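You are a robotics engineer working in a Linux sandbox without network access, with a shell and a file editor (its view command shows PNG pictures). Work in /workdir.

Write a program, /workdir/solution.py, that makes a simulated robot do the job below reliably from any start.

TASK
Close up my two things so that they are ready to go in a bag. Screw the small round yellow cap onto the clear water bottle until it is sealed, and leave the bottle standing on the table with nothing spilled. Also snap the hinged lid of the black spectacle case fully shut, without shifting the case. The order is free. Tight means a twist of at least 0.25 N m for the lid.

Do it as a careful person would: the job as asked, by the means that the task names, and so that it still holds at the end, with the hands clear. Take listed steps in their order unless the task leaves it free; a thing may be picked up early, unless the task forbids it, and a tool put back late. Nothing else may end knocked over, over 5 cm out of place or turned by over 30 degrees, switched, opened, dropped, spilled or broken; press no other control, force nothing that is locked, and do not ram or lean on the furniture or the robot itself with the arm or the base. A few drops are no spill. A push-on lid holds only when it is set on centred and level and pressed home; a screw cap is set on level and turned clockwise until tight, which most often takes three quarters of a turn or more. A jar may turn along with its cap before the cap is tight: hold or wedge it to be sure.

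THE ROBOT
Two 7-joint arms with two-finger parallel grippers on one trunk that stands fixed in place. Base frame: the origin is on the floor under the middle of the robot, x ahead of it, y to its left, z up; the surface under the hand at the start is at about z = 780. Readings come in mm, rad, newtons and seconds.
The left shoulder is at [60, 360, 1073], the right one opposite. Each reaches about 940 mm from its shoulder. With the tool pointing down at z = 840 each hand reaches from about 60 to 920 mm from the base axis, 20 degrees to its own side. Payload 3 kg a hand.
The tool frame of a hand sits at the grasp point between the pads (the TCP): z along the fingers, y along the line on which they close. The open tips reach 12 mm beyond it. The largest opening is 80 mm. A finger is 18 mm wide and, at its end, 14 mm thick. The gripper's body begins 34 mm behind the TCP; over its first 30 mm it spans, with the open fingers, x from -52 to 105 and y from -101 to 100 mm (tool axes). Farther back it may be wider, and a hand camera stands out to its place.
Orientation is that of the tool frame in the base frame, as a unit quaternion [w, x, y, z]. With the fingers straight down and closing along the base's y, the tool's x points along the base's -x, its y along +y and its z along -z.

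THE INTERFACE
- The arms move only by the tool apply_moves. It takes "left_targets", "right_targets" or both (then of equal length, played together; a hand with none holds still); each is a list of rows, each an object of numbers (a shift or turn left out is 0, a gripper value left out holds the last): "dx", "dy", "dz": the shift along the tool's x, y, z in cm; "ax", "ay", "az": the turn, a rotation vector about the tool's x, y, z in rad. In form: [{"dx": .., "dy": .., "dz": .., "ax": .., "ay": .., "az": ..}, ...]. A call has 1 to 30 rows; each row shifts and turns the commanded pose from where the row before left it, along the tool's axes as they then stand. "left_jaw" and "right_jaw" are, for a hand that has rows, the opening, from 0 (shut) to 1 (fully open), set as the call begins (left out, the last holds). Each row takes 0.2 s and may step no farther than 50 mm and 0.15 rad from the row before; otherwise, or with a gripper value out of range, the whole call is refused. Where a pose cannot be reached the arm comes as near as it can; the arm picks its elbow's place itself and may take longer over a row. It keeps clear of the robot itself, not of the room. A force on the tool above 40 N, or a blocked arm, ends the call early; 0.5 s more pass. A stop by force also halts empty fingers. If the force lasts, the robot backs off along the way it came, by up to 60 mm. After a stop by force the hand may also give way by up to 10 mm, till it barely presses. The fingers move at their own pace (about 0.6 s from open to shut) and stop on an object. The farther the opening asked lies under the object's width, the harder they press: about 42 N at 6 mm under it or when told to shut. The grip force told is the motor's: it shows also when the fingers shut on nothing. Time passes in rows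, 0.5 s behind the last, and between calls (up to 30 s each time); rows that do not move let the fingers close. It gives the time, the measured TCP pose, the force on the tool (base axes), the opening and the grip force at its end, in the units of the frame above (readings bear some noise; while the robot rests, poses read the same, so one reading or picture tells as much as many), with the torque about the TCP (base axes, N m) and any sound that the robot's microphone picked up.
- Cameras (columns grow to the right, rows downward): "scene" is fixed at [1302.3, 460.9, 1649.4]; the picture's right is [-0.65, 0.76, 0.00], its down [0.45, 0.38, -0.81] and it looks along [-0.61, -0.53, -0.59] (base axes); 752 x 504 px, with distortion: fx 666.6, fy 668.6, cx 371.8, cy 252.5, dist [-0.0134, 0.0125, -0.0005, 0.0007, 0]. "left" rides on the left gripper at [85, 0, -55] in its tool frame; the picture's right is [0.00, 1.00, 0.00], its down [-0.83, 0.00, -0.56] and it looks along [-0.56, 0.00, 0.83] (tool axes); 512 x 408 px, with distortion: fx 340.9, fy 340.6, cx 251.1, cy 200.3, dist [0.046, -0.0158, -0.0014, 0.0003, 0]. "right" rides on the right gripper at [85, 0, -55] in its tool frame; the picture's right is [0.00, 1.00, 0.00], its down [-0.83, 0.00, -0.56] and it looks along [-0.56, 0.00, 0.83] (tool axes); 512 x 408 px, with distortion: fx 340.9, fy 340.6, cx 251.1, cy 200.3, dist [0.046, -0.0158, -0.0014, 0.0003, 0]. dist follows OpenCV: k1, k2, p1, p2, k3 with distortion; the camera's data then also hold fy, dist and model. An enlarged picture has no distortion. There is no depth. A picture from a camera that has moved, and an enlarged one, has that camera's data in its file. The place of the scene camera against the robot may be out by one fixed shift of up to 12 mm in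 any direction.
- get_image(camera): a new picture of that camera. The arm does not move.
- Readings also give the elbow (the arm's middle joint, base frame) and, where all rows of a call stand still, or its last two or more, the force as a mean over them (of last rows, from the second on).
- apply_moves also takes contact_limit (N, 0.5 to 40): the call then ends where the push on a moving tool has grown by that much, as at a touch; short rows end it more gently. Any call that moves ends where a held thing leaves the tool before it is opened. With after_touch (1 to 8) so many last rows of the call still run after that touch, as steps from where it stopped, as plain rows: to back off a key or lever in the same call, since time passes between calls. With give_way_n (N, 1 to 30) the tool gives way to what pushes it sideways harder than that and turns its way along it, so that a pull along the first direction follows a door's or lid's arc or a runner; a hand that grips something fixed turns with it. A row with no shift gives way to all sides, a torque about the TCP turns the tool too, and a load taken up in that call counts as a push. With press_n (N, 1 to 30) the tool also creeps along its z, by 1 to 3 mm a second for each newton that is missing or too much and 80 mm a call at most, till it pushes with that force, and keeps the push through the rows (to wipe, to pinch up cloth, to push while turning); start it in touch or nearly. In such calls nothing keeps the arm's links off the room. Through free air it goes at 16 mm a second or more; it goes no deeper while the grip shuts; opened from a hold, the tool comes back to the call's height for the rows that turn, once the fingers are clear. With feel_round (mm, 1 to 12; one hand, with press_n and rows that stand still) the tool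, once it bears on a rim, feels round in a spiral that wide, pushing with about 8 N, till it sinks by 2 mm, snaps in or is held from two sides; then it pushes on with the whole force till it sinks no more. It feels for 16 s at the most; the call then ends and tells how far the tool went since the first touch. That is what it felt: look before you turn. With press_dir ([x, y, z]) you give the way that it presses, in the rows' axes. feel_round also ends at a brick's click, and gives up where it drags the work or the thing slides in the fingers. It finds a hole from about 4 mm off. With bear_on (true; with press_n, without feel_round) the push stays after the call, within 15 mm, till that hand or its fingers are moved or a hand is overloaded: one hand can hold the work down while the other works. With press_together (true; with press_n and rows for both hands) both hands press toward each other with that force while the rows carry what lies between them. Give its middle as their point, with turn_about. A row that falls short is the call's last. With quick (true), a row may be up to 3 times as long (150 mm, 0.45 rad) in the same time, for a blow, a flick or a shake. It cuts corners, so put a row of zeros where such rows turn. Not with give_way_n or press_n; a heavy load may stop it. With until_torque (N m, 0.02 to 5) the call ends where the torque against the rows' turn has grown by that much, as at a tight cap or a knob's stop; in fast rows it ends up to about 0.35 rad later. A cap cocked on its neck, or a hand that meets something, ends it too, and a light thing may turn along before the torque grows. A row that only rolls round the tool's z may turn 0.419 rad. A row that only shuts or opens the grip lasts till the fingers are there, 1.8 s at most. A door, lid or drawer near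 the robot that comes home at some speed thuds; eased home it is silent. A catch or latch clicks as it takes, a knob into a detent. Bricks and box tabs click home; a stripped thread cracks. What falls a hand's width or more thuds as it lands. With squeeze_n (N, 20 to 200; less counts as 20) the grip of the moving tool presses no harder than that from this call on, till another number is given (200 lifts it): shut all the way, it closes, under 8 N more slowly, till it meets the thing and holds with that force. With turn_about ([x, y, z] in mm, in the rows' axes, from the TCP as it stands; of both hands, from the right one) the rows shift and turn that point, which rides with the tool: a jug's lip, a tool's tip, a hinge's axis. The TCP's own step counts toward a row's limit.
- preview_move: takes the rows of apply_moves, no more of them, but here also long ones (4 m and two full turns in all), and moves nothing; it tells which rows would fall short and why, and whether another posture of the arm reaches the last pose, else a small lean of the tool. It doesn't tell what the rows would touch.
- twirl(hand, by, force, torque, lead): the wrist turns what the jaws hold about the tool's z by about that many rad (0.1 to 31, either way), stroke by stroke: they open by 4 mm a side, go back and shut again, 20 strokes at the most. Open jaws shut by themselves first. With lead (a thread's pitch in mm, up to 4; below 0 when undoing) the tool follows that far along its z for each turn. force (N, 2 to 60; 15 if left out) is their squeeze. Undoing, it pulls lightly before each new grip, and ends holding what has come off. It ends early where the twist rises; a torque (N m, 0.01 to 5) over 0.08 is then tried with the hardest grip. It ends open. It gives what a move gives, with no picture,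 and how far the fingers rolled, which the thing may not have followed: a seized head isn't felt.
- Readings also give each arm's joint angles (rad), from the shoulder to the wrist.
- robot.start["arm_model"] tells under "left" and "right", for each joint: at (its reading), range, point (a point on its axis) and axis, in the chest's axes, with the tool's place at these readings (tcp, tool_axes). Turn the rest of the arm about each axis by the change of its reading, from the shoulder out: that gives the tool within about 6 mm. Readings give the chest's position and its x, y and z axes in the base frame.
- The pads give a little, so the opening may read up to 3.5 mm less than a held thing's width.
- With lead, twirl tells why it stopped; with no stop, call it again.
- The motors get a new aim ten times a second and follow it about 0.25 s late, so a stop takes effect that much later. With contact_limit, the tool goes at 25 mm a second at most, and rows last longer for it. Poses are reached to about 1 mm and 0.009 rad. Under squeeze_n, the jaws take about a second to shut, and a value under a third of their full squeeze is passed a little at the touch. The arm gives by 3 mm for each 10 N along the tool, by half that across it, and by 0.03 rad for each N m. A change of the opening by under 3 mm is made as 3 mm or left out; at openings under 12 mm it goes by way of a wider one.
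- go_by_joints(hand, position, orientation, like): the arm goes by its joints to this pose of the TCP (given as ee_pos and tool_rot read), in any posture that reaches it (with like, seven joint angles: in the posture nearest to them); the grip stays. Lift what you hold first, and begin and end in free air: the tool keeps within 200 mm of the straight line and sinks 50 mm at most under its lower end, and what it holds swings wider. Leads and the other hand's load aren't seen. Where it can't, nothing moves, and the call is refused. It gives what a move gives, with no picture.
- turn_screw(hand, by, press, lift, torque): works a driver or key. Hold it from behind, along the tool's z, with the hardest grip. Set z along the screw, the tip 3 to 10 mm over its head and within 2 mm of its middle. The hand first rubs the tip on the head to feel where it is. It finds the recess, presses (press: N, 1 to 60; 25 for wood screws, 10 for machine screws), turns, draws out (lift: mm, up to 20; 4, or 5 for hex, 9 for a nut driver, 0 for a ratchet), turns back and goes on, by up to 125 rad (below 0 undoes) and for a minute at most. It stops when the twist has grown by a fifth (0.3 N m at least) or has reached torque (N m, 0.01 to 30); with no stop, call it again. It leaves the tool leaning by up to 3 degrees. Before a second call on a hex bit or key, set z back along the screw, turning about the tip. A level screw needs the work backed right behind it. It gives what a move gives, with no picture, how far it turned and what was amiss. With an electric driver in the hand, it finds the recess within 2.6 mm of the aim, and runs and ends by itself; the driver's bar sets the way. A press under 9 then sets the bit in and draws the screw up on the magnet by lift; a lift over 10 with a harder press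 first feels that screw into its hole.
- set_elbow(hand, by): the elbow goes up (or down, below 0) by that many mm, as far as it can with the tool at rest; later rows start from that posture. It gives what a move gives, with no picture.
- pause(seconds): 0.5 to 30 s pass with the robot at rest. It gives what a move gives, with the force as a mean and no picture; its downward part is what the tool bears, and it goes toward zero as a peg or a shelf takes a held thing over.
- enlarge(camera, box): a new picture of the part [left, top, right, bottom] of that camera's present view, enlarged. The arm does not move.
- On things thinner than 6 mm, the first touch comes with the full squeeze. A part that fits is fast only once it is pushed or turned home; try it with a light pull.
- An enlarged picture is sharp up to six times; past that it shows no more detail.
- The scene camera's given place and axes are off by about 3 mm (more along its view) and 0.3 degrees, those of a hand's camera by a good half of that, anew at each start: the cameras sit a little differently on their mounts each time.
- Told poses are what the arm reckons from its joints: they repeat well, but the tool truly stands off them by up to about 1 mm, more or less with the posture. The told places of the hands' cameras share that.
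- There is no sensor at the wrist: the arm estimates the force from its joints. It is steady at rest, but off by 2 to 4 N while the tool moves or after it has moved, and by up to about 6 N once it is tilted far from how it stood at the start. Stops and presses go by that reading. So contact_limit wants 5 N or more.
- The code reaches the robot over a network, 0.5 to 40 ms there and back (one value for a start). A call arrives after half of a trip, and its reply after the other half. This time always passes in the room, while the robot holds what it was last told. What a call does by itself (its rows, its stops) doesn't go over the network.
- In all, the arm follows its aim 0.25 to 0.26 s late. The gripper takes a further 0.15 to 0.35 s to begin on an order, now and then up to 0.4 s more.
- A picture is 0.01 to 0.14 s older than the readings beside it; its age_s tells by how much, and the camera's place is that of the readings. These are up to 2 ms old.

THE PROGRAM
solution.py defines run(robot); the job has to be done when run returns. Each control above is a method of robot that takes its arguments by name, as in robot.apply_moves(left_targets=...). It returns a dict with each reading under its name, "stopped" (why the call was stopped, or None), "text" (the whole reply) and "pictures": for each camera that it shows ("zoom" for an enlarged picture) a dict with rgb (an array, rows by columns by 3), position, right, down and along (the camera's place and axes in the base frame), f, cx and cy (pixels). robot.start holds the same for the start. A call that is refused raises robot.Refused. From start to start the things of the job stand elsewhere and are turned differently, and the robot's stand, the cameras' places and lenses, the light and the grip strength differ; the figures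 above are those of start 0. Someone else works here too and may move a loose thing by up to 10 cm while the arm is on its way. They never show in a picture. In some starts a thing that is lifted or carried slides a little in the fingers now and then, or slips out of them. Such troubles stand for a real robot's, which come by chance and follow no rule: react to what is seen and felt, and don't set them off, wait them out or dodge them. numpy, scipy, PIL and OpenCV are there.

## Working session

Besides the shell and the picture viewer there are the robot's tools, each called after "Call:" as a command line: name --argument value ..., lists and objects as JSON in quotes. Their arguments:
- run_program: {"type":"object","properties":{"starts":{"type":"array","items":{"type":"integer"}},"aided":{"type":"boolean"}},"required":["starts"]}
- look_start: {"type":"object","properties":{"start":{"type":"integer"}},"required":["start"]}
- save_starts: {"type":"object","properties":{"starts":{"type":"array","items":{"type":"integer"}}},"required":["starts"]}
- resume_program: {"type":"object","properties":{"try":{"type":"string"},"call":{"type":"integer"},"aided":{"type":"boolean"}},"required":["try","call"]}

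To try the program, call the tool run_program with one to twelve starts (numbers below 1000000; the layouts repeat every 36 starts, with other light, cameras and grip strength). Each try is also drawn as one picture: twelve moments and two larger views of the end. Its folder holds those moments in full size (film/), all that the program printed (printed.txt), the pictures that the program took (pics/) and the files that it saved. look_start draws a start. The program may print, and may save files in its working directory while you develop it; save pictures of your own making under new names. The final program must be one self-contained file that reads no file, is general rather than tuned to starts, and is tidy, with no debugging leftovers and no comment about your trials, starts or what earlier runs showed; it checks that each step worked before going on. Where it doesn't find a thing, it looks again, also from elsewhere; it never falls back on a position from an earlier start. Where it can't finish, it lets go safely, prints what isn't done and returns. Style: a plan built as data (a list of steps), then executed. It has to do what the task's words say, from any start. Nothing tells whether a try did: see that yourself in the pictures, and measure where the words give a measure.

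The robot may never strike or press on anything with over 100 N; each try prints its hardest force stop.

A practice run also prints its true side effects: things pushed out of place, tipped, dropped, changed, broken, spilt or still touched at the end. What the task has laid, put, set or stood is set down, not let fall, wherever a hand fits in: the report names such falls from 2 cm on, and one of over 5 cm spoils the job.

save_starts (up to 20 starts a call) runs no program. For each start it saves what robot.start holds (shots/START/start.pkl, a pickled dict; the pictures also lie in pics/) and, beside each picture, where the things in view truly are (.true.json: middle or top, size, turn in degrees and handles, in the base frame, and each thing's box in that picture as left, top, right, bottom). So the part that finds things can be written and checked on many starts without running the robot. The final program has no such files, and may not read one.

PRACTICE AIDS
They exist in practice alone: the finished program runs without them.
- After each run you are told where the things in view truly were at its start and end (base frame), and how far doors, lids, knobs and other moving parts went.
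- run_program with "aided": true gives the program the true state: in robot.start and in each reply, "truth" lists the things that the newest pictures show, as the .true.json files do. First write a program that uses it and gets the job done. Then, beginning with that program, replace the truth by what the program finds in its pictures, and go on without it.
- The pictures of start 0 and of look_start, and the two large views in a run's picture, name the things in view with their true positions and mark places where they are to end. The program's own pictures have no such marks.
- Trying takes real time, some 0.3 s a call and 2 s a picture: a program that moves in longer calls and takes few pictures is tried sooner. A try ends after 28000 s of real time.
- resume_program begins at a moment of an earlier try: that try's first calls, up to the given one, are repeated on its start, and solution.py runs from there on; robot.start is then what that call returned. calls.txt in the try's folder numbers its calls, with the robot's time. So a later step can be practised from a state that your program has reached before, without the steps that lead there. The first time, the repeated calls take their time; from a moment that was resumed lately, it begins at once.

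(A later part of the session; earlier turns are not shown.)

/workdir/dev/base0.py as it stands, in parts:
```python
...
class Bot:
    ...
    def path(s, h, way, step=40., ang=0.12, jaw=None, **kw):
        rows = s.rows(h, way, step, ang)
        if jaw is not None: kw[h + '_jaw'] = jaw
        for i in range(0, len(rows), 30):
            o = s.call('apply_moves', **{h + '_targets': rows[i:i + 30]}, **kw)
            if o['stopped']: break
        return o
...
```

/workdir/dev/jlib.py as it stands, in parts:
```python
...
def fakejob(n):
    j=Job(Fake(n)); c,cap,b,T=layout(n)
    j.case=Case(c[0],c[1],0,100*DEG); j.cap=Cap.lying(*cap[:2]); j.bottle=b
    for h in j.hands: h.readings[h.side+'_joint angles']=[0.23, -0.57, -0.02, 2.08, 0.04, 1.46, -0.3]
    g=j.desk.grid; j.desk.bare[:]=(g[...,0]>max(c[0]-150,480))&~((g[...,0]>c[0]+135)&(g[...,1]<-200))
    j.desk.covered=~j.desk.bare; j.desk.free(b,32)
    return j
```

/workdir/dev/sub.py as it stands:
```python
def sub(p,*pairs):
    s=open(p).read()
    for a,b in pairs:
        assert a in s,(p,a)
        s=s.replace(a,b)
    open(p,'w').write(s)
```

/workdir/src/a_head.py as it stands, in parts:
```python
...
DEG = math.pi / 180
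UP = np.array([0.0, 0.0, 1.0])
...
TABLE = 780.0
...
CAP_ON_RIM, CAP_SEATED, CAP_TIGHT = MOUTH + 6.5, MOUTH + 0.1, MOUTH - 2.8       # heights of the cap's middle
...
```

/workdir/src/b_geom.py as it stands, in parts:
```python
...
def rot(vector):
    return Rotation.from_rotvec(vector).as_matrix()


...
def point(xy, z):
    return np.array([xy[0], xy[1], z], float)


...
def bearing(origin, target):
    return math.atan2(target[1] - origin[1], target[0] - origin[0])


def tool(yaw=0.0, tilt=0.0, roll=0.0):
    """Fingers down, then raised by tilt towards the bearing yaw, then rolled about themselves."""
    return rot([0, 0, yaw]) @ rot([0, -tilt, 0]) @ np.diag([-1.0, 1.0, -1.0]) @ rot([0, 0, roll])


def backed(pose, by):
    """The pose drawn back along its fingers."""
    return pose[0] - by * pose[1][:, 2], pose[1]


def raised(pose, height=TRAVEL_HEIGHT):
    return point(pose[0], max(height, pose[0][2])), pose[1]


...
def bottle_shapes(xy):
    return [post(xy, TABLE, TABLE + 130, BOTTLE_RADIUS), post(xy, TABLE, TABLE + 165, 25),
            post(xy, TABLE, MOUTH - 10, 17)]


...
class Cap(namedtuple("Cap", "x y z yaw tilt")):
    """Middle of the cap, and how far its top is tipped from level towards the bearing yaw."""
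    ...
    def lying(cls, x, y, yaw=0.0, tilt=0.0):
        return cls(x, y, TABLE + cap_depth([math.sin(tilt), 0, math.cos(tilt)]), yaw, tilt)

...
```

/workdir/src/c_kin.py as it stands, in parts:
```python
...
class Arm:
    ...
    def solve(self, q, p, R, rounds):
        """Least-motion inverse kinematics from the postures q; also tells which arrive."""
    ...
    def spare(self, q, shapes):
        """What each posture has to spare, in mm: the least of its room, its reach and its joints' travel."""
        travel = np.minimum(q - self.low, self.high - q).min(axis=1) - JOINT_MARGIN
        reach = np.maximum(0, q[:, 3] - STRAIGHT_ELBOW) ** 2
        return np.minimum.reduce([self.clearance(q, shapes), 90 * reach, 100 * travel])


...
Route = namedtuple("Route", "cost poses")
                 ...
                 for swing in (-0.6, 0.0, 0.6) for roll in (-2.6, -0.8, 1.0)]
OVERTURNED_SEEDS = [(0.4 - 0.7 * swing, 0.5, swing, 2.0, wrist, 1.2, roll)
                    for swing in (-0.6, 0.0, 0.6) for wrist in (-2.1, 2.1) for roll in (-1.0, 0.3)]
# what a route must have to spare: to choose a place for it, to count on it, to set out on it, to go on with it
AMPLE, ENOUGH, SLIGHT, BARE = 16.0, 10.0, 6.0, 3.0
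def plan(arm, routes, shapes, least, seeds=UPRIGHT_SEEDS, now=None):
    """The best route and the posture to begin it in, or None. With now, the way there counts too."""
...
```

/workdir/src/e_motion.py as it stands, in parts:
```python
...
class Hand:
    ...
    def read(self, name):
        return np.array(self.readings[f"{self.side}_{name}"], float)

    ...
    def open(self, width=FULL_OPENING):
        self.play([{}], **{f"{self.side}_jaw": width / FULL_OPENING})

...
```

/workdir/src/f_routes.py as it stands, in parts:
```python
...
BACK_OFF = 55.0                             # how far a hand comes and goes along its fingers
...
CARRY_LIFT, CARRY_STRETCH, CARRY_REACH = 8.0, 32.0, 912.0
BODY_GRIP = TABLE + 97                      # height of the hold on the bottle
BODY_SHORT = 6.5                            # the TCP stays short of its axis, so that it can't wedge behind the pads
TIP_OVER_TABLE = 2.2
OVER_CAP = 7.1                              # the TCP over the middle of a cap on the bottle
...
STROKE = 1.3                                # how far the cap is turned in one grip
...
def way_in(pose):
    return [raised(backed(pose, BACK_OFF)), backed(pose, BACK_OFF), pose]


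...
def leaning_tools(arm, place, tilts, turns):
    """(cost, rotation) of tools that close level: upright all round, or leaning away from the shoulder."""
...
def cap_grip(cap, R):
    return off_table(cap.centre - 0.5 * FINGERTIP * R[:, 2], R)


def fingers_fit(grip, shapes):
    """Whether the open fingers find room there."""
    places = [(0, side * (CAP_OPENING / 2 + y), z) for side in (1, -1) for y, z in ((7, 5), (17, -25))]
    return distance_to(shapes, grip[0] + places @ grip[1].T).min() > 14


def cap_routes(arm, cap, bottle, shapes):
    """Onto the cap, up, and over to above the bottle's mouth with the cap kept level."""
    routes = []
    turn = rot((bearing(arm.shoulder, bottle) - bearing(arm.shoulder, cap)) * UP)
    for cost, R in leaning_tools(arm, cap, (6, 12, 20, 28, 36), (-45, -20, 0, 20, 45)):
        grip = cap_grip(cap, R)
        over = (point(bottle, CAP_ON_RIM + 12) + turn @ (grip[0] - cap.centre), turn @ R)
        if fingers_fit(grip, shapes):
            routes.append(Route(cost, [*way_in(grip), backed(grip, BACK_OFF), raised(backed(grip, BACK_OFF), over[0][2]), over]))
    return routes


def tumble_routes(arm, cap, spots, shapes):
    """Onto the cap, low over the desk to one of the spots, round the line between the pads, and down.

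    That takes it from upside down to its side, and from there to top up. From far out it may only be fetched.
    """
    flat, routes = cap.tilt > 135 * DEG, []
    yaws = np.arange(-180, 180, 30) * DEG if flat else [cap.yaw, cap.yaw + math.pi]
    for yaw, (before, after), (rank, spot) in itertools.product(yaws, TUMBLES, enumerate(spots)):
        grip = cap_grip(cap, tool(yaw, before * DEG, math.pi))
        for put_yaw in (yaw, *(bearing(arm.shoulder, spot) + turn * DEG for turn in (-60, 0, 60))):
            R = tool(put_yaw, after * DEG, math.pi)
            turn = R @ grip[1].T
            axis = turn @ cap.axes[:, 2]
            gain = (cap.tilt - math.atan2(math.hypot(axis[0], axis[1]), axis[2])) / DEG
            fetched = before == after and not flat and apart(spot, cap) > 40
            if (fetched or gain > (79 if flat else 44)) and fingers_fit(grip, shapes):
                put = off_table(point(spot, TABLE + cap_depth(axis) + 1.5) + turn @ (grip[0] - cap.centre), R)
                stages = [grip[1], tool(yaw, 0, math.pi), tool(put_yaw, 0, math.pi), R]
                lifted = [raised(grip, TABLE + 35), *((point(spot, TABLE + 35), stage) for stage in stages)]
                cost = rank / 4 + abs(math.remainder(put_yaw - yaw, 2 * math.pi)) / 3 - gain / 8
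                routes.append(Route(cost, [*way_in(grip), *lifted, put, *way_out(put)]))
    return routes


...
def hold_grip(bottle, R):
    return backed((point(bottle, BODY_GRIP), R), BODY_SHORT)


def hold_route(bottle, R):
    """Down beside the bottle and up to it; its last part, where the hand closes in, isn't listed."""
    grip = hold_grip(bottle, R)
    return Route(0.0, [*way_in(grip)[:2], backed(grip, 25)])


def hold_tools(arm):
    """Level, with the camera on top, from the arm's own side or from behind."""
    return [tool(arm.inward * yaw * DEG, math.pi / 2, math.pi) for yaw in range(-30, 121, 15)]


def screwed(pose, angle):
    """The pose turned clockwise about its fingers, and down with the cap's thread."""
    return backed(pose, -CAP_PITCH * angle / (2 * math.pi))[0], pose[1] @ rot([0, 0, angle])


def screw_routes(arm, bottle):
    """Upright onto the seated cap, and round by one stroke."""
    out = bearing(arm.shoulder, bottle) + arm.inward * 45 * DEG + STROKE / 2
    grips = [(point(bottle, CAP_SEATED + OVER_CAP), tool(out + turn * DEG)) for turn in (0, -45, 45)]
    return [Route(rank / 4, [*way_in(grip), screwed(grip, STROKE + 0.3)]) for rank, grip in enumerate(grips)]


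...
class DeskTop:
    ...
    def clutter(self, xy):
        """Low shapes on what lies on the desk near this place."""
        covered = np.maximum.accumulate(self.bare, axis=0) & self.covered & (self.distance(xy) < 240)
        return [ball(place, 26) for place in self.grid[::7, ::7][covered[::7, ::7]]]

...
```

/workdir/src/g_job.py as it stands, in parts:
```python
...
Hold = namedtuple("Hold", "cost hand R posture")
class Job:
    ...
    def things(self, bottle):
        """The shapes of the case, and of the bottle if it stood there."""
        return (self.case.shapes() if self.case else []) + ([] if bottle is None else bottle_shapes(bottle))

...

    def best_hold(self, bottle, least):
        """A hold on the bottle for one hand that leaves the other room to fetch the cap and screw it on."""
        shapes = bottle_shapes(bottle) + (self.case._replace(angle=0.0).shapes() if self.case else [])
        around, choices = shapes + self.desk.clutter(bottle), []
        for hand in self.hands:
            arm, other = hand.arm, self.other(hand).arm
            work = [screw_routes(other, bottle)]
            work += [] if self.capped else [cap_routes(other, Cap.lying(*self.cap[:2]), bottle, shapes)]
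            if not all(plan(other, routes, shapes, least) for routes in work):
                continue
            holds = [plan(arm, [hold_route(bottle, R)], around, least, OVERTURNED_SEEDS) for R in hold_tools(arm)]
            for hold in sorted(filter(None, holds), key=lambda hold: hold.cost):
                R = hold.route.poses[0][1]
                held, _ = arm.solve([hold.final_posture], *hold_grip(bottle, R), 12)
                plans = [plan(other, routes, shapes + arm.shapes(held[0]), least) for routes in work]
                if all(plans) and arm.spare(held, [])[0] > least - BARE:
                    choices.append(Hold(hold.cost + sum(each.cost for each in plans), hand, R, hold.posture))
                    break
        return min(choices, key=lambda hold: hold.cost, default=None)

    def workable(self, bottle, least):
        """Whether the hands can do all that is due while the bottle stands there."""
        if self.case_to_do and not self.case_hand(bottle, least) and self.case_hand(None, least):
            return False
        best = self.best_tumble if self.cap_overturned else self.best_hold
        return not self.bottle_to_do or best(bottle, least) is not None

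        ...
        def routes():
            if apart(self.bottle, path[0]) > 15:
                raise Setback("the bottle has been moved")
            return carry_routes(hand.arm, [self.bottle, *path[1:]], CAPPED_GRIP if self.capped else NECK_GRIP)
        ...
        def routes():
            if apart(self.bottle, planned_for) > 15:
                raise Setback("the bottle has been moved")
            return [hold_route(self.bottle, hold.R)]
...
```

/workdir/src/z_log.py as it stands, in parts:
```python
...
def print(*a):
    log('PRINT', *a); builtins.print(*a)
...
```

```bash
cd /workdir; cat runs/026_start1/printed.txt | cut -c1-200; echo; cat runs/025_start1/printed.txt | cut -c1-200; echo;  cat runs/027_start1/printed.txt | cut -c1-200; sed -e 's/ q \[[^]]*\]//' runs/026_start1/log.txt | grep -n "jaw\|heard" | cut -c1-250 | tail -22
```

```text
13:    97.7 l apply_moves {'left_targets': 1, 'left_jaw': 0.8} tcp [690.4  41.9 905.7] w 64.1 F [ 3.1  1.1 -3.2]
15:   100.4 l apply_moves {'left_targets': 1, 'left_jaw': 0.7625} tcp [690.2  41.7 904.8] w 61.2 F [ 3.3  2.  -2.4]
17:   103.1 l apply_moves {'left_targets': 1, 'left_jaw': 0.725} tcp [690.3  41.7 905. ] w 58.3 F [ 3.1  2.  -2.5]
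20:   105.7 l apply_moves {'left_targets': 1, 'left_jaw': 0.95} tcp [690.3  41.7 905. ] w 76.3 F [ 3.3  1.9 -2.3]
22:   107.3 l apply_moves {'left_targets': 1, 'left_jaw': 0.775} tcp [690.2  42.1 919.9] w 62.3 F [ 4.2  2.4 -2.3]
24:   110.0 l apply_moves {'left_targets': 1, 'left_jaw': 0.7375} tcp [690.3  41.9 919.9] w 60.6 F [ 4.6  1.6 -2.3]
25:   111.5 l pause {'seconds': 1} tcp [690.5  41.9 920.2] w 59.2 F [ 4.   1.9 -2.3] heard: crack
26:   112.8 l apply_moves {'left_targets': 1, 'left_jaw': 0.7} tcp [690.4  41.8 920.2] w 56.8 F [ 3.6  1.8 -2. ]
28:   W 920 [(62, 62.3, 0.0), (59, 59.2, 0.0), (56, 56.8, 5.2)] heard: crack
29:   115.4 l apply_moves {'left_targets': 1, 'left_jaw': 0.95} tcp [690.4  41.8 920.2] w 75.7 F [ 3.9  2.  -2.3]
31:   117.0 l apply_moves {'left_targets': 1, 'left_jaw': 0.6875} tcp [690.3  41.6 935.1] w 54.8 F [ 5.2  1.8 -1. ]
33:   119.7 l apply_moves {'left_targets': 1, 'left_jaw': 0.65} tcp [690.3  41.6 935.1] w 51.9 F [ 5.1  1.9 -1.1]
35:   122.5 l apply_moves {'left_targets': 1, 'left_jaw': 0.6125} tcp [690.4  41.7 935.2] w 49.3 F [ 4.8  2.  -0.8]
37:   124.9 l apply_moves {'left_targets': 1, 'left_jaw': 0.575} tcp [690.4  41.6 935.2] w 47.3 F [ 4.7  2.1 -0.7]
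39:   W 935 [(55, 54.8, 0.1), (52, 51.9, 0.1), (49, 49.3, 2.7), (46, 47.3, 8.1)] heard: crack
40:   127.5 l apply_moves {'left_targets': 1, 'left_jaw': 0.95} tcp [690.4  41.6 935.2] w 76.3 F [ 4.9  2.  -1. ]
42:   129.3 l apply_moves {'left_targets': 1, 'left_jaw': 0.575} tcp [690.1  41.5 950.4] w 46.4 F [ 6.4  2.3 -2.3]
44:   132.1 l apply_moves {'left_targets': 1, 'left_jaw': 0.5375} tcp [690.1  41.5 950.3] w 43.5 F [ 6.4  2.2 -2.4]
46:   134.8 l apply_moves {'left_targets': 1, 'left_jaw': 0.5} tcp [690.2  41.7 950.4] w 40.6 F [ 6.4  2.4 -2.3]
48:   137.2 l apply_moves {'left_targets': 1, 'left_jaw': 0.4625} tcp [690.2  41.7 950.3] w 40.6 F [ 6.5  2.5 -2.3]
50:   W 950 [(46, 46.4, 0.1), (43, 43.5, 0.0), (40, 40.9, 5.1), (37, 40.6, 19.4)] heard: crack
51:   140.0 l apply_moves {'left_targets': 1, 'left_jaw': 0.95} tcp [690.2  41.6 950.4] w 75.4 F [ 6.4  2.3 -2.3]
```

```bash
cd /workdir; for r in 025_start1 026_start1 027_start1; do echo == $r; sed -e 's/ q \[[^]]*\]//' runs/$r/log.txt | grep -v "apply_moves.*targets': [2-9]" | grep -n "heard\|^ *W\|^ *[A-Za-z(\[]" | cut -c1-230 | head -24; done; sed -e 's/ q \[[^]]*\]//' runs/022_start1/log.txt | grep -B1 -A1 heard | cut -c1-200
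```

```text
== 025_start1
1:     truth B [[696.0, 39.0, 886.0], -62.0, 0] cap [[791.0, -50.0, 786.0], -90.0, 0] case [[791.0, 200.0, 790.0], -90.0, 0] L [[791.0, 200.0, 817.0], -0.0]
5:   W 68 68.1 0.6
8:   W 64 64.4 0.7
11:   W 61 61.2 4.2
14:   W 58 59.4 9.1
18:   W 59.5 60.9 5.6
21:   115.2 l pause {'seconds': 3} tcp [690.4  41.9 877.7] w 53.4 F [ 3.1  2.6 -1.7] heard: crack
22:   W sq20 53.4 16.9
26:   W sq25 48.1 21.9
== 026_start1
1:     truth B [[696.0, 39.0, 886.0], -62.0, 0] cap [[791.0, -50.0, 786.0], -90.0, 0] case [[791.0, 200.0, 790.0], -90.0, 0] L [[791.0, 200.0, 817.0], -0.0]
9:   W 860 [(64, 64.1, 0.8), (61, 60.9, 0.7), (58, 58.0, 5.5)] 
17:   W 905 [(64, 64.1, 0.0), (61, 61.2, 0.5), (58, 58.3, 4.9)] 
23:   111.5 l pause {'seconds': 1} tcp [690.5  41.9 920.2] w 59.2 F [ 4.   1.9 -2.3] heard: crack
26:   W 920 [(62, 62.3, 0.0), (59, 59.2, 0.0), (56, 56.8, 5.2)] heard: crack
37:   W 935 [(55, 54.8, 0.1), (52, 51.9, 0.1), (49, 49.3, 2.7), (46, 47.3, 8.1)] heard: crack
48:   W 950 [(46, 46.4, 0.1), (43, 43.5, 0.0), (40, 40.9, 5.1), (37, 40.6, 19.4)] heard: crack
== 027_start1
9:   W 60 [(87.5, 60.3, 7.0), (88.5, 60.3, 6.5), (89.5, 60.3, 6.7), (90.5, 60.3, 6.6), (91.5, 60.3, 6.1), (92.5, 60.3, 6.7), (93.5, 60.3, 6.2)] 
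18:   W 59 [(96.1, 60.0, 7.1), (97.1, 60.0, 8.1), (98.1, 60.0, 7.8), (99.1, 60.0, 7.6), (100.2, 60.0, 7.3), (101.2, 60.0, 7.9), (102.2, 60.0, 8.0)] 
27:   W 58 [(104.8, 60.0, 7.1), (105.8, 60.0, 7.1), (106.8, 60.0, 6.8), (107.8, 60.0, 6.7), (108.8, 60.0, 6.7), (109.8, 60.0, 7.1), (110.8, 60.0, 7.2)] 
36:   W 57 [(113.4, 58.9, 10.2), (114.5, 58.9, 9.8), (115.5, 58.9, 10.3), (116.5, 58.9, 10.8), (117.5, 58.9, 10.1), (118.5, 58.9, 9.8), (119.5, 58.9, 10.5)] 
45:   W 56 [(122.1, 58.3, 12.2), (123.1, 58.3, 12.4), (124.1, 58.3, 11.9), (125.1, 58.3, 12.1), (126.1, 58.3, 12.2), (127.1, 58.3, 12.2), (128.1, 58.3, 12.4)] 
    62.3 l apply_moves {'left_targets': 7} tcp [818.9 200.1 906.1] w 0.0 F [0.5 1.6 0.9]
    67.0 l apply_moves {'left_targets': 21} tcp [747.  200.1 835.4] w 0.0 F [ 1.7 -2.2  0.1] heard: click
    68.7 l apply_moves {'left_targets': 6, 'press_n': 8, 'press_dir': [0.13917310096006544, 7.544540523718793e-19, 0.9902680687415703]} tcp [747.9 199.9 834.6] w 0.0 F [ 0.8 -1.9  8.1]
--
STEP take the cap
    87.9 r apply_moves {'right_targets': 1, 'right_jaw': 0.7} tcp [ 450.  -275.  1299.8] w 56.0 F [-0.8  1.3 -1.3] heard: crack
    91.0 r go_by_joints {} tcp [ 787.   -60.7 1067.8] w 56.0 F [-1.1  0.7 -0.8]
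```

```bash
cd /workdir
cp -r src dev/src_ctx7soft; cat dev/t_room.py dev/jlib.py dev/lay.py; ls runs/026_start1/film | head -20
```

```text
exec(open('/workdir/dev/jlib.py').read())
def one(n):
    j=fakejob(n); t=time.process_time(); out=[]
    def carry(hand,path):
        p=plan(hand.arm,carry_routes(hand.arm,path,NECK_GRIP),j.case.shapes(),ENOUGH)
        out.append('carry %s %s->%s %dmm tilt %.0f'%(hand.side[0],path[0].round(),path[-1].round(),apart(path[0],path[-1]),math.acos(min(1,-p.route.poses[0][1][2,2]))/DEG)); j.bottle=path[-1]
    j.carry=carry
    try:
        j.make_room(); t=time.process_time()-t; h=j.best_hold(j.bottle,ENOUGH); ch=j.case_hand(j.bottle,ENOUGH); o=j.other(h.hand).arm
        c=plan(o,cap_routes(o,j.cap,j.bottle,j.things(j.bottle)),bottle_shapes(j.bottle),ENOUGH)
        out.append('hold %s %.0f cost %.1f | case %s | cap %s tilt %.0f'%(h.hand.side[0],bearing([0,0],h.R[:,2])/DEG,h.cost,ch.side[0],j.cap.centre[:2].round(),math.acos(min(1,-c.route.poses[0][1][2,2]))/DEG))
    except (Setback,AttributeError) as e: out.append(repr(e))
    return ' '.join([str(n),*out,'%.1fs'%t])
import multiprocessing as mp
with mp.Pool(mp.cpu_count()) as P:
    for s in P.imap(one,range(36)): print(s,flush=True)
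exec(open('/workdir/dev/vlib.py').read())
for f in ['e_motion','f_routes','g_job']: exec(open(f'/workdir/src/{f}.py').read())
class Fake:
    def __init__(s,n): s.start=pickle.load(open(f'/workdir/shots/{n}/start.pkl','rb'))
def fakejob(n):
    j=Job(Fake(n)); c,cap,b,T=layout(n)
    j.case=Case(c[0],c[1],0,100*DEG); j.cap=Cap.lying(*cap[:2]); j.bottle=b
    for h in j.hands: h.readings[h.side+'_joint angles']=[0.23, -0.57, -0.02, 2.08, 0.04, 1.46, -0.3]
    g=j.desk.grid; j.desk.bare[:]=(g[...,0]>max(c[0]-150,480))&~((g[...,0]>c[0]+135)&(g[...,1]<-200))
    j.desk.covered=~j.desk.bare; j.desk.free(b,32)
    return j
import json,glob,numpy as np,pickle
def layout(n):
    T={}
    for f in glob.glob(f'/workdir/shots/{n%36}/pics/*.true.json'):
        for x in json.load(open(f))['things']: T[x['name']]=x
    if 'spectacle case lid' in T: c=np.array(T['spectacle case lid']['pivot'][:2])-[51,0]
    elif 'spectacle case' in T: c=np.array(T['spectacle case']['centre'][:2])
    else: c=np.array(T['lid']['centre'][:2])+[0,250]
    return c, c-[0,250], np.array(T['water bottle']['centre'][:2]), T
if __name__=='__main__':
  for n in range(36):
    c,l,b,T=layout(n)
    print(n,c,l,b,'dcap %.0f'%np.linalg.norm(l-b),'R %.0f L %.0f'%(np.linalg.norm(b-[60,-360]),np.linalg.norm(b-[60,360])))
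00_84s.png
01_85s.png
02_90s.png
03_95s.png
04_102s.png
05_107s.png
06_107s.png
07_114s.png
08_121s.png
09_128s.png
10_136s.png
11_140s.png
```

```bash
cd /workdir; export OMP_NUM_THREADS=1; time python dev/t_room.py | tee /tmp/room_old.txt | cut -c1-150; sed -e 's/ q \[\([^]]*\)\]/ q \1/' runs/026_start1/log.txt | sed -n '10,12p;41,42p' | cut -c1-220
```

```text
0 carry r [ 740. -298.]->[ 612. -104.] 232mm tilt 0 hold l -15 cost 2.4 | case l | cap [ 690. -206.] tilt 0 8.1s
1 carry r [865. -58.]->[ 724. -200.] 200mm tilt 30 hold l -15 cost 4.5 | case l | cap [791. -50.] tilt 12 14.5s
2 carry r [905. -88.]->[644. -92.] 261mm tilt 38 hold r 75 cost 1.6 | case l | cap [690.  33.] tilt 0 7.6s
3 carry l [811. 118.]->[720. -24.] 168mm tilt 10 hold l -105 cost 1.3 | case l | cap [ 556. -150.] tilt 0 7.3s
4 carry r [874.  -7.]->[ 664. -116.] 236mm tilt 46 hold l 0 cost 4.0 | case l | cap [ 740. -216.] tilt 0 8.8s
5 carry l [872. 143.]->[656. -76.] 307mm tilt 20 hold r 75 cost 1.6 | case l | cap [690.  49.] tilt 0 8.3s
6 carry r [856. -35.]->[652.  52.] 221mm tilt 30 hold l 0 cost 2.5 | case l | cap [729. -50.] tilt 0 7.3s
7 carry l [790. 130.]->[ 728. -140.] 277mm tilt 20 hold l 0 cost 4.7 | case l | cap [790.  11.] tilt 12 17.4s
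8 carry l [942. 115.]->[660. 108.] 282mm tilt 46 hold l 0 cost 7.5 | case l | cap [740.   8.] tilt 12 7.0s
9 hold l 0 cost 4.0 | case l | cap [690.  16.] tilt 0 0.9s
10 carry r [ 649. -143.]->[660. -44.] 99mm tilt 0 hold l 0 cost 2.8 | case l | cap [ 740. -148.] tilt 0 6.5s
11 hold l -45 cost 6.8 | case l | cap [705. -50.] tilt 12 1.2s
12 carry r [ 810. -200.]->[ 664. -144.] 156mm tilt 10 hold l -15 cost 3.5 | case l | cap [ 740. -243.] tilt 0 7.8s
13 carry l [905.   9.]->[ 720. -164.] 253mm tilt 54 hold l 15 cost 4.4 | case l | cap [782. -50.] tilt 6 10.5s
14 carry l [848. 118.]->[612.   4.] 262mm tilt 20 hold l 0 cost 2.7 | case l | cap [690. -99.] tilt 0 8.6s
15 carry r [839. -18.]->[612. -48.] 228mm tilt 30 hold l 0 cost 2.8 | case l | cap [ 690. -150.] tilt 0 11.9s
16 hold l 0 cost 2.3 | case l | cap [690. -27.] tilt 0 2.2s
17 carry l [943. 171.]->[ 720. -180.] 415mm tilt 54 hold l 0 cost 4.4 | case l | cap [790. -30.] tilt 12 12.8s
18 carry r [ 776. -205.]->[ 708. -188.] 70mm tilt 0 hold l 0 cost 3.7 | case l | cap [740. -63.] tilt 0 7.2s
19 carry l [885. 117.]->[612. -60.] 325mm tilt 38 hold l 0 cost 2.7 | case l | cap [ 690. -163.] tilt 0 10.7s
20 carry l [626.  56.]->[624. -48.] 104mm tilt 0 hold r 90 cost 1.6 | case l | cap [690.  64.] tilt 0 6.8s
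21 hold l 15 cost 4.2 | case l | cap [740.  -5.] tilt 0 1.2s
22 carry l [795.  17.]->[ 628. -116.] 213mm tilt 20 hold r 60 cost 1.6 | case l | cap [690.  -3.] tilt 0 7.0s
23 hold l -15 cost 6.8 | case l | cap [ 740. -231.] tilt 36 0.9s
24 hold r 60 cost 5.6 | case l | cap [690. 102.] tilt 0 0.9s
25 carry r [775. -43.]->[660. -72.] 118mm tilt 10 hold r 75 cost 1.6 | case l | cap [690.  56.] tilt 0 6.9s
26 carry l [811. 105.]->[576.   0.] 257mm tilt 10 hold l 0 cost 2.7 | case l | cap [ 653. -100.] tilt 0 17.0s
27 carry r [848. -52.]->[628.  52.] 243mm tilt 30 hold l 0 cost 2.4 | case l | cap [706. -50.] tilt 0 6.5s
28 hold l 0 cost 3.9 | case l | cap [ 778. -100.] tilt 0 0.8s
29 carry r [865. -19.]->[744. -80.] 135mm tilt 38 hold l -75 cost 1.3 | case l | cap [ 540. -115.] tilt 0 6.2s
30 carry r [813. -21.]->[724. -20.] 89mm tilt 20 hold l -105 cost 2.0 | case l | cap [599. -50.] tilt 0 6.0s
31 carry r [ 841. -160.]->[664.  36.] 264mm tilt 20 hold l 0 cost 2.8 | case l | cap [740. -65.] tilt 0 9.0s
32 carry r [880. -14.]->[ 612. -116.] 286mm tilt 38 hold l -15 cost 2.5 | case l | cap [ 690. -219.] tilt 0 14.5s
33 carry l [600.   6.]->[612.  76.] 71mm tilt 0 hold l 0 cost 2.1 | case l | cap [690. -26.] tilt 0 7.3s
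34 carry l [632.  37.]->[652.  84.] 51mm tilt 0 hold l -60 cost 4.6 | case l | cap [740.   1.] tilt 28 7.0s
35 carry r [843. -95.]->[668. -64.] 177mm tilt 20 hold r 75 cost 3.8 | case l | cap [740.  10.] tilt 0 7.7s
   W 860 [(64, 64.1, 0.8), (61, 60.9, 0.7), (58, 58.0, 5.5)] 
    95.5 l apply_moves {'left_targets': 1, 'left_jaw': 0.95} tcp [690.9  41.9 860.9] w 76.0 F [ 3.6  0.6 -2.4] q 0.61, 0.73, -0.0, 1.95, -2.48, 1.2, -0.27
    96.6 l apply_moves {'left_targets': 3} tcp [690.4  41.9 905.6] w 76.0 F [ 3.4  1.1 -3.1] q 0.61, 0.62, -0.01, 2.0, -2.47, 1.15, -0.31
   128.2 l apply_moves {'left_targets': 1} tcp [690.1  41.5 950.3] w 76.3 F [ 6.4  2.3 -2.5] q 0.61, 0.52, -0.01, 2.03, -2.45, 1.09, -0.36
   129.3 l apply_moves {'left_targets': 1, 'left_jaw': 0.575} tcp [690.1  41.5 950.4] w 46.4 F [ 6.4  2.3 -2.3] q 0.61, 0.52, -0.01, 2.03, -2.45, 1.09, -0.36
real	2m44.505s
user	5m23.356s
sys	0m1.238s
```

View /workdir/runs/026_start1/film/10_136s.png

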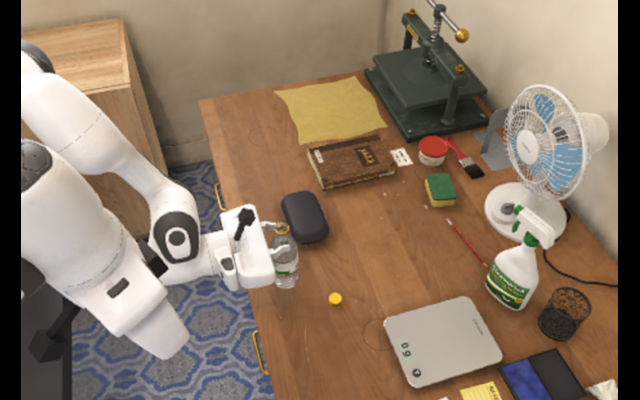

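```bash
cd /workdir; export OMP_NUM_THREADS=1; cat > /tmp/h1.py <<'E'
exec(open('/workdir/dev/jlib.py').read())
j=fakejob(0)
seeds=[(0.4 - 0.7 * swing, 0.5, swing, 2.0, wrist, j6, roll) for swing in (-0.6, 0.0, 0.6) for wrist,j6 in ((-2.1,1.2), (2.1,1.2),(0,2.8),(-1,2.0),(1,2.0)) for roll in (-2.4,-0.8,0.8,2.4)]
arm=j.left.arm
for b in ([660,40],[660,-100],[728,-140],[720,-200],[760,0],[600,-60]):
    print(b)
    for yaw in range(-30,121,15):
        R=tool(arm.inward*yaw*DEG,math.pi/2,0); g=backed((point(b,952),R),4)
        p=plan(arm,[Route(0,[*way_in(g)[:2],g])],[],8,seeds)
        if p: print('  ',yaw,'%.1f'%p.cost,np.round(p.final_posture,2).tolist(),'%.0f'%arm.spare(p.final_posture[None],[])[0])
E
python /tmp/h1.py
```

```text
[660, 40]
   0 2.4 [1.51, 0.74, -0.93, 2.07, -2.23, 0.78, -3.17] 43
   15 2.4 [1.19, 0.53, -0.63, 2.16, -2.72, 0.96, -3.07] 10
   45 1.5 [-0.12, 0.5, 0.53, 2.15, 2.63, 0.98, -3.1] 19
   60 0.0 [0.31, 0.48, 0.01, 2.11, 2.33, 1.16, -2.75] 48
   75 0.0 [0.24, 0.55, 0.01, 2.0, 2.0, 1.29, -2.61] 81
   90 0.0 [0.16, 0.65, 0.04, 1.83, 1.71, 1.43, -2.49] 96
   105 0.0 [0.15, 0.78, 0.03, 1.6, 1.49, 1.62, -2.39] 90
   120 0.0 [0.14, 0.96, 0.03, 1.3, 1.32, 1.84, -2.28] 61
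[660, -100]
   15 0.4 [1.53, 0.9, -0.91, 1.78, -2.33, 0.65, -3.08] 48
   60 0.1 [0.24, 0.65, 0.36, 1.84, 2.47, 0.89, -2.92] 35
   75 0.0 [0.48, 0.67, 0.02, 1.78, 2.19, 1.11, -2.6] 62
   90 0.0 [0.39, 0.76, 0.05, 1.64, 1.87, 1.26, -2.45] 92
   105 0.0 [0.38, 0.89, 0.0, 1.41, 1.65, 1.48, -2.31] 79
   120 1.2 [-0.06, 1.26, 0.8, 1.09, 0.8, 1.39, -2.04] 34
[728, -140]
   -30 2.3 [1.35, 1.5, -1.17, 0.93, -0.48, 1.02, 1.9] 13
   15 0.3 [1.34, 1.09, -0.91, 1.4, -2.2, 0.48, -3.17] 43
   60 0.1 [0.53, 0.82, 0.05, 1.49, 2.47, 0.84, -2.69] 34
   75 0.0 [0.5, 0.88, 0.0, 1.41, 2.14, 1.02, -2.45] 68
   90 0.0 [0.45, 1.0, -0.0, 1.22, 1.86, 1.22, -2.27] 50
   105 2.0 [0.4, 1.24, 0.01, 0.82, 1.63, 1.44, -2.06] 11
[720, -200]
   -15 2.5 [1.42, 1.57, -1.31, 0.99, -0.39, 0.73, 1.9] 11
   15 1.8 [1.32, 1.18, -0.9, 1.22, -1.94, 0.43, -3.4] 20
   60 0.1 [0.42, 0.95, 0.33, 1.29, 2.42, 0.65, -2.82] 39
   75 0.0 [0.58, 0.97, 0.02, 1.25, 2.16, 0.91, -2.43] 54
   90 0.2 [0.83, 1.16, -0.54, 1.09, 2.29, 1.34, -2.12] 34
[760, 0]
   0 1.5 [1.3, 1.0, -0.92, 1.63, -2.11, 0.57, -3.24] 36
   15 2.4 [1.04, 0.78, -0.59, 1.71, -2.69, 0.75, -3.05] 12
   45 1.0 [0.03, 0.74, 0.44, 1.71, 2.56, 0.79, -3.02] 25
   60 0.0 [0.35, 0.72, -0.0, 1.68, 2.29, 1.03, -2.61] 52
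   75 0.0 [0.27, 0.8, 0.01, 1.55, 1.97, 1.19, -2.44] 84
   90 0.0 [0.21, 0.94, 0.03, 1.33, 1.7, 1.38, -2.28] 67
   105 1.6 [-0.3, 1.46, 1.12, 1.0, 0.47, 1.22, -1.91] 22
[600, -60]
   15 1.1 [1.69, 0.76, -0.96, 2.07, -2.38, 0.77, -3.04] 44
   60 0.3 [0.0, 0.53, 0.56, 2.11, 2.48, 0.96, -3.04] 33
   75 0.0 [0.44, 0.51, 0.03, 2.06, 2.21, 1.19, -2.7] 60
   90 0.0 [0.37, 0.59, 0.04, 1.93, 1.89, 1.32, -2.57] 92
   105 0.0 [0.31, 0.7, 0.05, 1.74, 1.62, 1.49, -2.45] 96
   120 0.0 [0.33, 0.85, 0.0, 1.49, 1.44, 1.7, -2.34] 83
```

```bash
cd /workdir; export OMP_NUM_THREADS=1; python - <<'E'
import sys,re; sys.path.insert(0,'dev')
from sub import sub
sub('src/c_kin.py',('''OVERTURNED_SEEDS = [(0.4 - 0.7 * swing, 0.5, swing, 2.0, wrist, 1.2, roll)
                    for swing in (-0.6, 0.0, 0.6) for wrist in (-2.1, 2.1) for roll in (-1.0, 0.3)]''',
'''OVERTURNED_SEEDS = [(0.4 - 0.9 * swing, 0.7, swing, 1.8, wrist, 1.0, -2.7)
                    for swing in (-1.0, -0.5, 0.0, 0.5) for wrist in (-2.2, 2.2)]'''))
sub('src/f_routes.py',
('''BODY_GRIP = TABLE + 97                      # height of the hold on the bottle
BODY_SHORT = 6.5                            # the TCP stays short of its axis, so that it can't wedge behind the pads
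''','''SHOULDER_GRIP = TABLE + 172                 # height of the hold on the bottle: lower down its wall is too thin
SHOULDER_SHORT = 4.0                        # from the TCP to the bottle's axis, in that hold
'''),
('''    return backed((point(bottle, BODY_GRIP), R), BODY_SHORT)''','''    return backed((point(bottle, SHOULDER_GRIP), R), SHOULDER_SHORT)'''),
('''    """Level, with the camera on top, from the arm's own side or from behind."""
    return [tool(arm.inward * yaw * DEG, math.pi / 2, math.pi) for yaw in range(-30, 121, 15)]''',
'''    """Level, with the camera underneath, from the arm's own side or from behind."""
    return [tool(arm.inward * yaw * DEG, math.pi / 2) for yaw in range(0, 121, 15)]'''),
('''        if fingers_fit(grip, shapes):
            routes.append(Route(cost, [*way_in(grip), backed(grip, BACK_OFF), raised''','''        if fingers_fit(grip, shapes) and fingers_fit((over[0] - 18 * UP, over[1]), holding):
            routes.append(Route(cost, [*way_in(grip), backed(grip, BACK_OFF), raised'''),
('def cap_routes(arm, cap, bottle, shapes):','def cap_routes(arm, cap, bottle, shapes, holding):'),
('''def screw_routes(arm, bottle):
    """Upright onto the seated cap, and round by one stroke."""
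    out = bearing(arm.shoulder, bottle) + arm.inward * 45 * DEG + STROKE / 2
    grips = [(point(bottle, CAP_SEATED + OVER_CAP), tool(out + turn * DEG)) for turn in (0, -45, 45)]
    return [Route(rank / 4, [*way_in(grip), screwed(grip, STROKE + 0.3)]) for rank, grip in enumerate(grips)]
''','''def screw_routes(bottle, hold):
    """Upright onto the seated cap and round by one stroke, with the fingers either side of the hand that holds."""
    ahead = bearing((0, 0), hold[:, 2]) + STROKE / 2
    grips = [(point(bottle, CAP_SEATED + OVER_CAP), tool(ahead + turn)) for turn in (math.pi, 0)]
    return [Route(rank / 2, [*way_in(grip), screwed(grip, STROKE + 0.3)]) for rank, grip in enumerate(grips)]
'''))
s=open('src/g_job.py').read()
a=s.index('    def best_hold(self'); b=s.index('    def workable(')
s=s[:a]+'''    def best_hold(self, bottle, least):
        """A hold on the bottle for one hand that leaves the other room to fetch the cap and screw it on."""
        shapes = bottle_shapes(bottle) + (self.case._replace(angle=0.0).shapes() if self.case else [])
        around, choices = shapes + self.desk.clutter(bottle), []
        for hand in self.hands:
            arm, other = hand.arm, self.other(hand).arm

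            def cost_of_work(R, holding):
                work = [screw_routes(bottle, R)]
                work += [] if self.capped else [cap_routes(other, Cap.lying(*self.cap[:2]), bottle, shapes, holding)]
                plans = (plan(other, routes, shapes + holding, least) for routes in work)
                return sum(each.cost if each else math.inf for each in plans)
            if cost_of_work(hold_tools(arm)[0], []) == math.inf:
                continue
            holds = [plan(arm, [hold_route(bottle, R)], around, least, OVERTURNED_SEEDS) for R in hold_tools(arm)]
            for hold in sorted(filter(None, holds), key=lambda hold: hold.cost):
                R = hold.route.poses[0][1]
                held, _ = arm.solve([hold.final_posture], *hold_grip(bottle, R), 12)
                cost = hold.cost + cost_of_work(R, arm.shapes(held[0]))
                if cost < math.inf and arm.spare(held, [])[0] > least - BARE:
                    choices.append(Hold(cost, hand, R, hold.posture))
                    break
        return min(choices, key=lambda hold: hold.cost, default=None)

'''+s[b:]
open('src/g_job.py','w').write(s)
sub('dev/t_room.py',("cap_routes(o,j.cap,j.bottle,j.things(j.bottle))","cap_routes(o,j.cap,j.bottle,j.things(j.bottle),[])"))
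E
time python dev/t_room.py | tee /tmp/room_new.txt | cut -c1-150
```

```text
0 carry r [ 740. -298.]->[ 760. -124.] 175mm tilt 0 hold l -90 cost 4.0 | case l | cap [ 690. -206.] tilt 6 7.4s
1 carry r [865. -58.]->[ 728. -164.] 173mm tilt 30 Setback("the bottle doesn't stand at a fitting place") 0.1s
2 carry r [905. -88.]->[644. -92.] 261mm tilt 38 hold r 120 cost 1.8 | case l | cap [690.  33.] tilt 0 7.3s
3 carry l [811. 118.]->[720. -24.] 168mm tilt 10 hold l -105 cost 1.5 | case l | cap [ 556. -150.] tilt 0 7.4s
4 carry r [874.  -7.]->[ 664. -116.] 236mm tilt 46 hold l -75 cost 3.3 | case l | cap [ 740. -216.] tilt 0 7.9s
5 carry l [872. 143.]->[656. -76.] 307mm tilt 20 hold r 120 cost 1.8 | case l | cap [690.  49.] tilt 0 7.6s
6 carry r [856. -35.]->[652.  52.] 221mm tilt 30 hold l -60 cost 2.1 | case l | cap [729. -50.] tilt 0 6.8s
7 carry l [790. 130.]->[724.  96.] 74mm tilt 10 Setback("the bottle doesn't stand at a fitting place") 49.8s
8 carry l [942. 115.]->[660. 108.] 282mm tilt 46 hold l -60 cost 4.1 | case l | cap [740.   8.] tilt 12 6.3s
9 hold l -60 cost 4.1 | case l | cap [690.  16.] tilt 0 0.8s
10 carry r [ 649. -143.]->[660. -44.] 99mm tilt 0 hold l -75 cost 2.3 | case l | cap [ 740. -148.] tilt 0 6.1s
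11 hold l -60 cost 6.9 | case l | cap [705. -50.] tilt 12 0.8s
12 carry r [ 810. -200.]->[ 664. -144.] 156mm tilt 10 hold l -75 cost 3.7 | case l | cap [ 740. -243.] tilt 0 7.2s
13 carry l [905.   9.]->[704.  52.] 205mm tilt 46 hold l -60 cost 4.5 | case l | cap [782. -50.] tilt 20 26.9s
14 carry l [848. 118.]->[612.   4.] 262mm tilt 20 hold l -75 cost 2.1 | case l | cap [690. -99.] tilt 0 8.2s
15 carry r [839. -18.]->[740. -64.] 109mm tilt 30 hold l -105 cost 3.9 | case l | cap [ 690. -150.] tilt 20 7.8s
16 hold l -60 cost 1.9 | case l | cap [690. -27.] tilt 0 1.4s
17 carry l [943. 171.]->[704.  68.] 260mm tilt 46 Setback("the bottle doesn't stand at a fitting place") 110.0s
18 carry r [ 776. -205.]->[660.  40.] 271mm tilt 0 hold l -60 cost 2.4 | case l | cap [740. -63.] tilt 0 12.5s
19 carry l [885. 117.]->[748. -80.] 239mm tilt 38 hold l -90 cost 4.9 | case l | cap [ 690. -163.] tilt 12 7.7s
20 carry l [626.  56.]->[624. -48.] 104mm tilt 0 hold r 60 cost 1.9 | case l | cap [690.  64.] tilt 0 6.4s
21 carry r [ 705. -121.]->[652. -84.] 64mm tilt 0 hold r 120 cost 5.1 | case l | cap [740.  -5.] tilt 28 7.1s
22 carry l [795.  17.]->[ 628. -116.] 213mm tilt 20 hold r 120 cost 2.2 | case l | cap [690.  -3.] tilt 0 7.0s
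23 hold l -90 cost 7.0 | case l | cap [ 740. -231.] tilt 36 0.8s
24 hold r 60 cost 5.1 | case l | cap [690. 102.] tilt 0 0.9s
25 carry r [775. -43.]->[660. -72.] 118mm tilt 10 hold r 120 cost 1.8 | case l | cap [690.  56.] tilt 0 7.4s
26 carry l [811. 105.]->[716. -16.] 153mm tilt 10 hold l -105 cost 2.6 | case l | cap [ 653. -100.] tilt 0 8.8s
27 carry r [848. -52.]->[628.  52.] 243mm tilt 30 hold l -60 cost 2.1 | case l | cap [706. -50.] tilt 0 7.0s
28 hold l -60 cost 3.8 | case l | cap [ 778. -100.] tilt 0 0.8s
29 carry r [865. -19.]->[744. -80.] 135mm tilt 38 hold l -75 cost 3.2 | case l | cap [ 540. -115.] tilt 0 6.9s
30 carry r [813. -21.]->[724. -20.] 89mm tilt 20 hold l -105 cost 2.2 | case l | cap [599. -50.] tilt 0 6.7s
31 carry r [ 841. -160.]->[664.  36.] 264mm tilt 20 hold l -60 cost 2.3 | case l | cap [740. -65.] tilt 0 8.6s
32 carry r [880. -14.]->[ 760. -120.] 160mm tilt 46 hold l -90 cost 2.8 | case l | cap [ 690. -219.] tilt 0 7.7s
33 carry l [600.   6.]->[612.  76.] 71mm tilt 0 hold l -60 cost 2.1 | case l | cap [690. -26.] tilt 0 6.9s
34 carry l [632.  37.]->[652.  84.] 51mm tilt 0 hold l -60 cost 4.9 | case l | cap [740.   1.] tilt 28 6.9s
35 carry r [843. -95.]->[668. -64.] 177mm tilt 20 hold r 120 cost 5.6 | case l | cap [740.  10.] tilt 0 8.2s
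real	3m23.661s
user	6m34.417s
sys	0m0.955s
```

```bash
cd /workdir; export OMP_NUM_THREADS=1; python - <<'E'
import sys,re; sys.path.insert(0,'dev')
from sub import sub
s=open('src/f_routes.py').read()
a=s.index('def cap_routes('); b=s.index('def tumble_routes(')
s=s[:a]+'''def cap_routes(arm, cap, bottle, shapes, holding):
    """Onto the cap, up, and over to above the bottle's mouth: kept level, and swivelled to clear the hand that holds."""
    routes, swing = [], bearing(arm.shoulder, bottle) - bearing(arm.shoulder, cap)
    for cost, R in leaning_tools(arm, cap, (6, 12, 20, 28, 36), (-45, -20, 0, 20, 45)):
        grip = cap_grip(cap, R)
        if not fingers_fit(grip, shapes):
            continue
        for swivel in (0, -20, 20, -40, 40, -60, 60):
            turn = rot((swing + swivel * DEG) * UP)
            seat = (point(bottle, CAP_SEATED) + turn @ (grip[0] - cap.centre), turn @ R)
            if fingers_fit(seat, holding):
                over = (seat[0] + 18 * UP, seat[1])
                lifted = [backed(grip, BACK_OFF), raised(backed(grip, BACK_OFF), over[0][2])]
                routes.append(Route(cost + abs(swivel) / 100, [*way_in(grip), *lifted, over, seat]))
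                break
    return routes


'''+s[b:]
open('src/f_routes.py','w').write(s)
sub('dev/t_room.py',("P.imap(one,range(36))","P.imap(one,[int(a) for a in sys.argv[1:]] or range(36))"))
E
time python dev/t_room.py 1 7 17 13 18 21 0 15 19 32| cut -c1-150
```

```text
1 carry r [865. -58.]->[ 728. -164.] 173mm tilt 30 Setback("the bottle doesn't stand at a fitting place") 0.1s
7 carry l [790. 130.]->[724.  96.] 74mm tilt 10 Setback("the bottle doesn't stand at a fitting place") 0.1s
17 carry l [943. 171.]->[704.  68.] 260mm tilt 46 Setback("the bottle doesn't stand at a fitting place") 55.7s
13 carry l [905.   9.]->[704.  52.] 205mm tilt 46 hold l -60 cost 4.7 | case l | cap [782. -50.] tilt 20 30.9s
18 carry r [ 776. -205.]->[660.  40.] 271mm tilt 0 hold l -60 cost 2.7 | case l | cap [740. -63.] tilt 0 14.0s
21 carry r [ 705. -121.]->[652. -84.] 64mm tilt 0 hold r 120 cost 5.1 | case l | cap [740.  -5.] tilt 28 7.6s
0 carry r [ 740. -298.]->[ 760. -124.] 175mm tilt 0 hold l -90 cost 4.0 | case l | cap [ 690. -206.] tilt 0 6.9s
15 carry r [839. -18.]->[740. -64.] 109mm tilt 30 hold l -105 cost 4.0 | case l | cap [ 690. -150.] tilt 12 8.3s
19 carry l [885. 117.]->[748. -80.] 239mm tilt 38 hold l -90 cost 4.9 | case l | cap [ 690. -163.] tilt 12 8.1s
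32 carry r [880. -14.]->[ 760. -120.] 160mm tilt 46 hold l -90 cost 3.2 | case l | cap [ 690. -219.] tilt 0 7.8s
real	2m1.292s
user	3m54.545s
sys	0m0.433s
```

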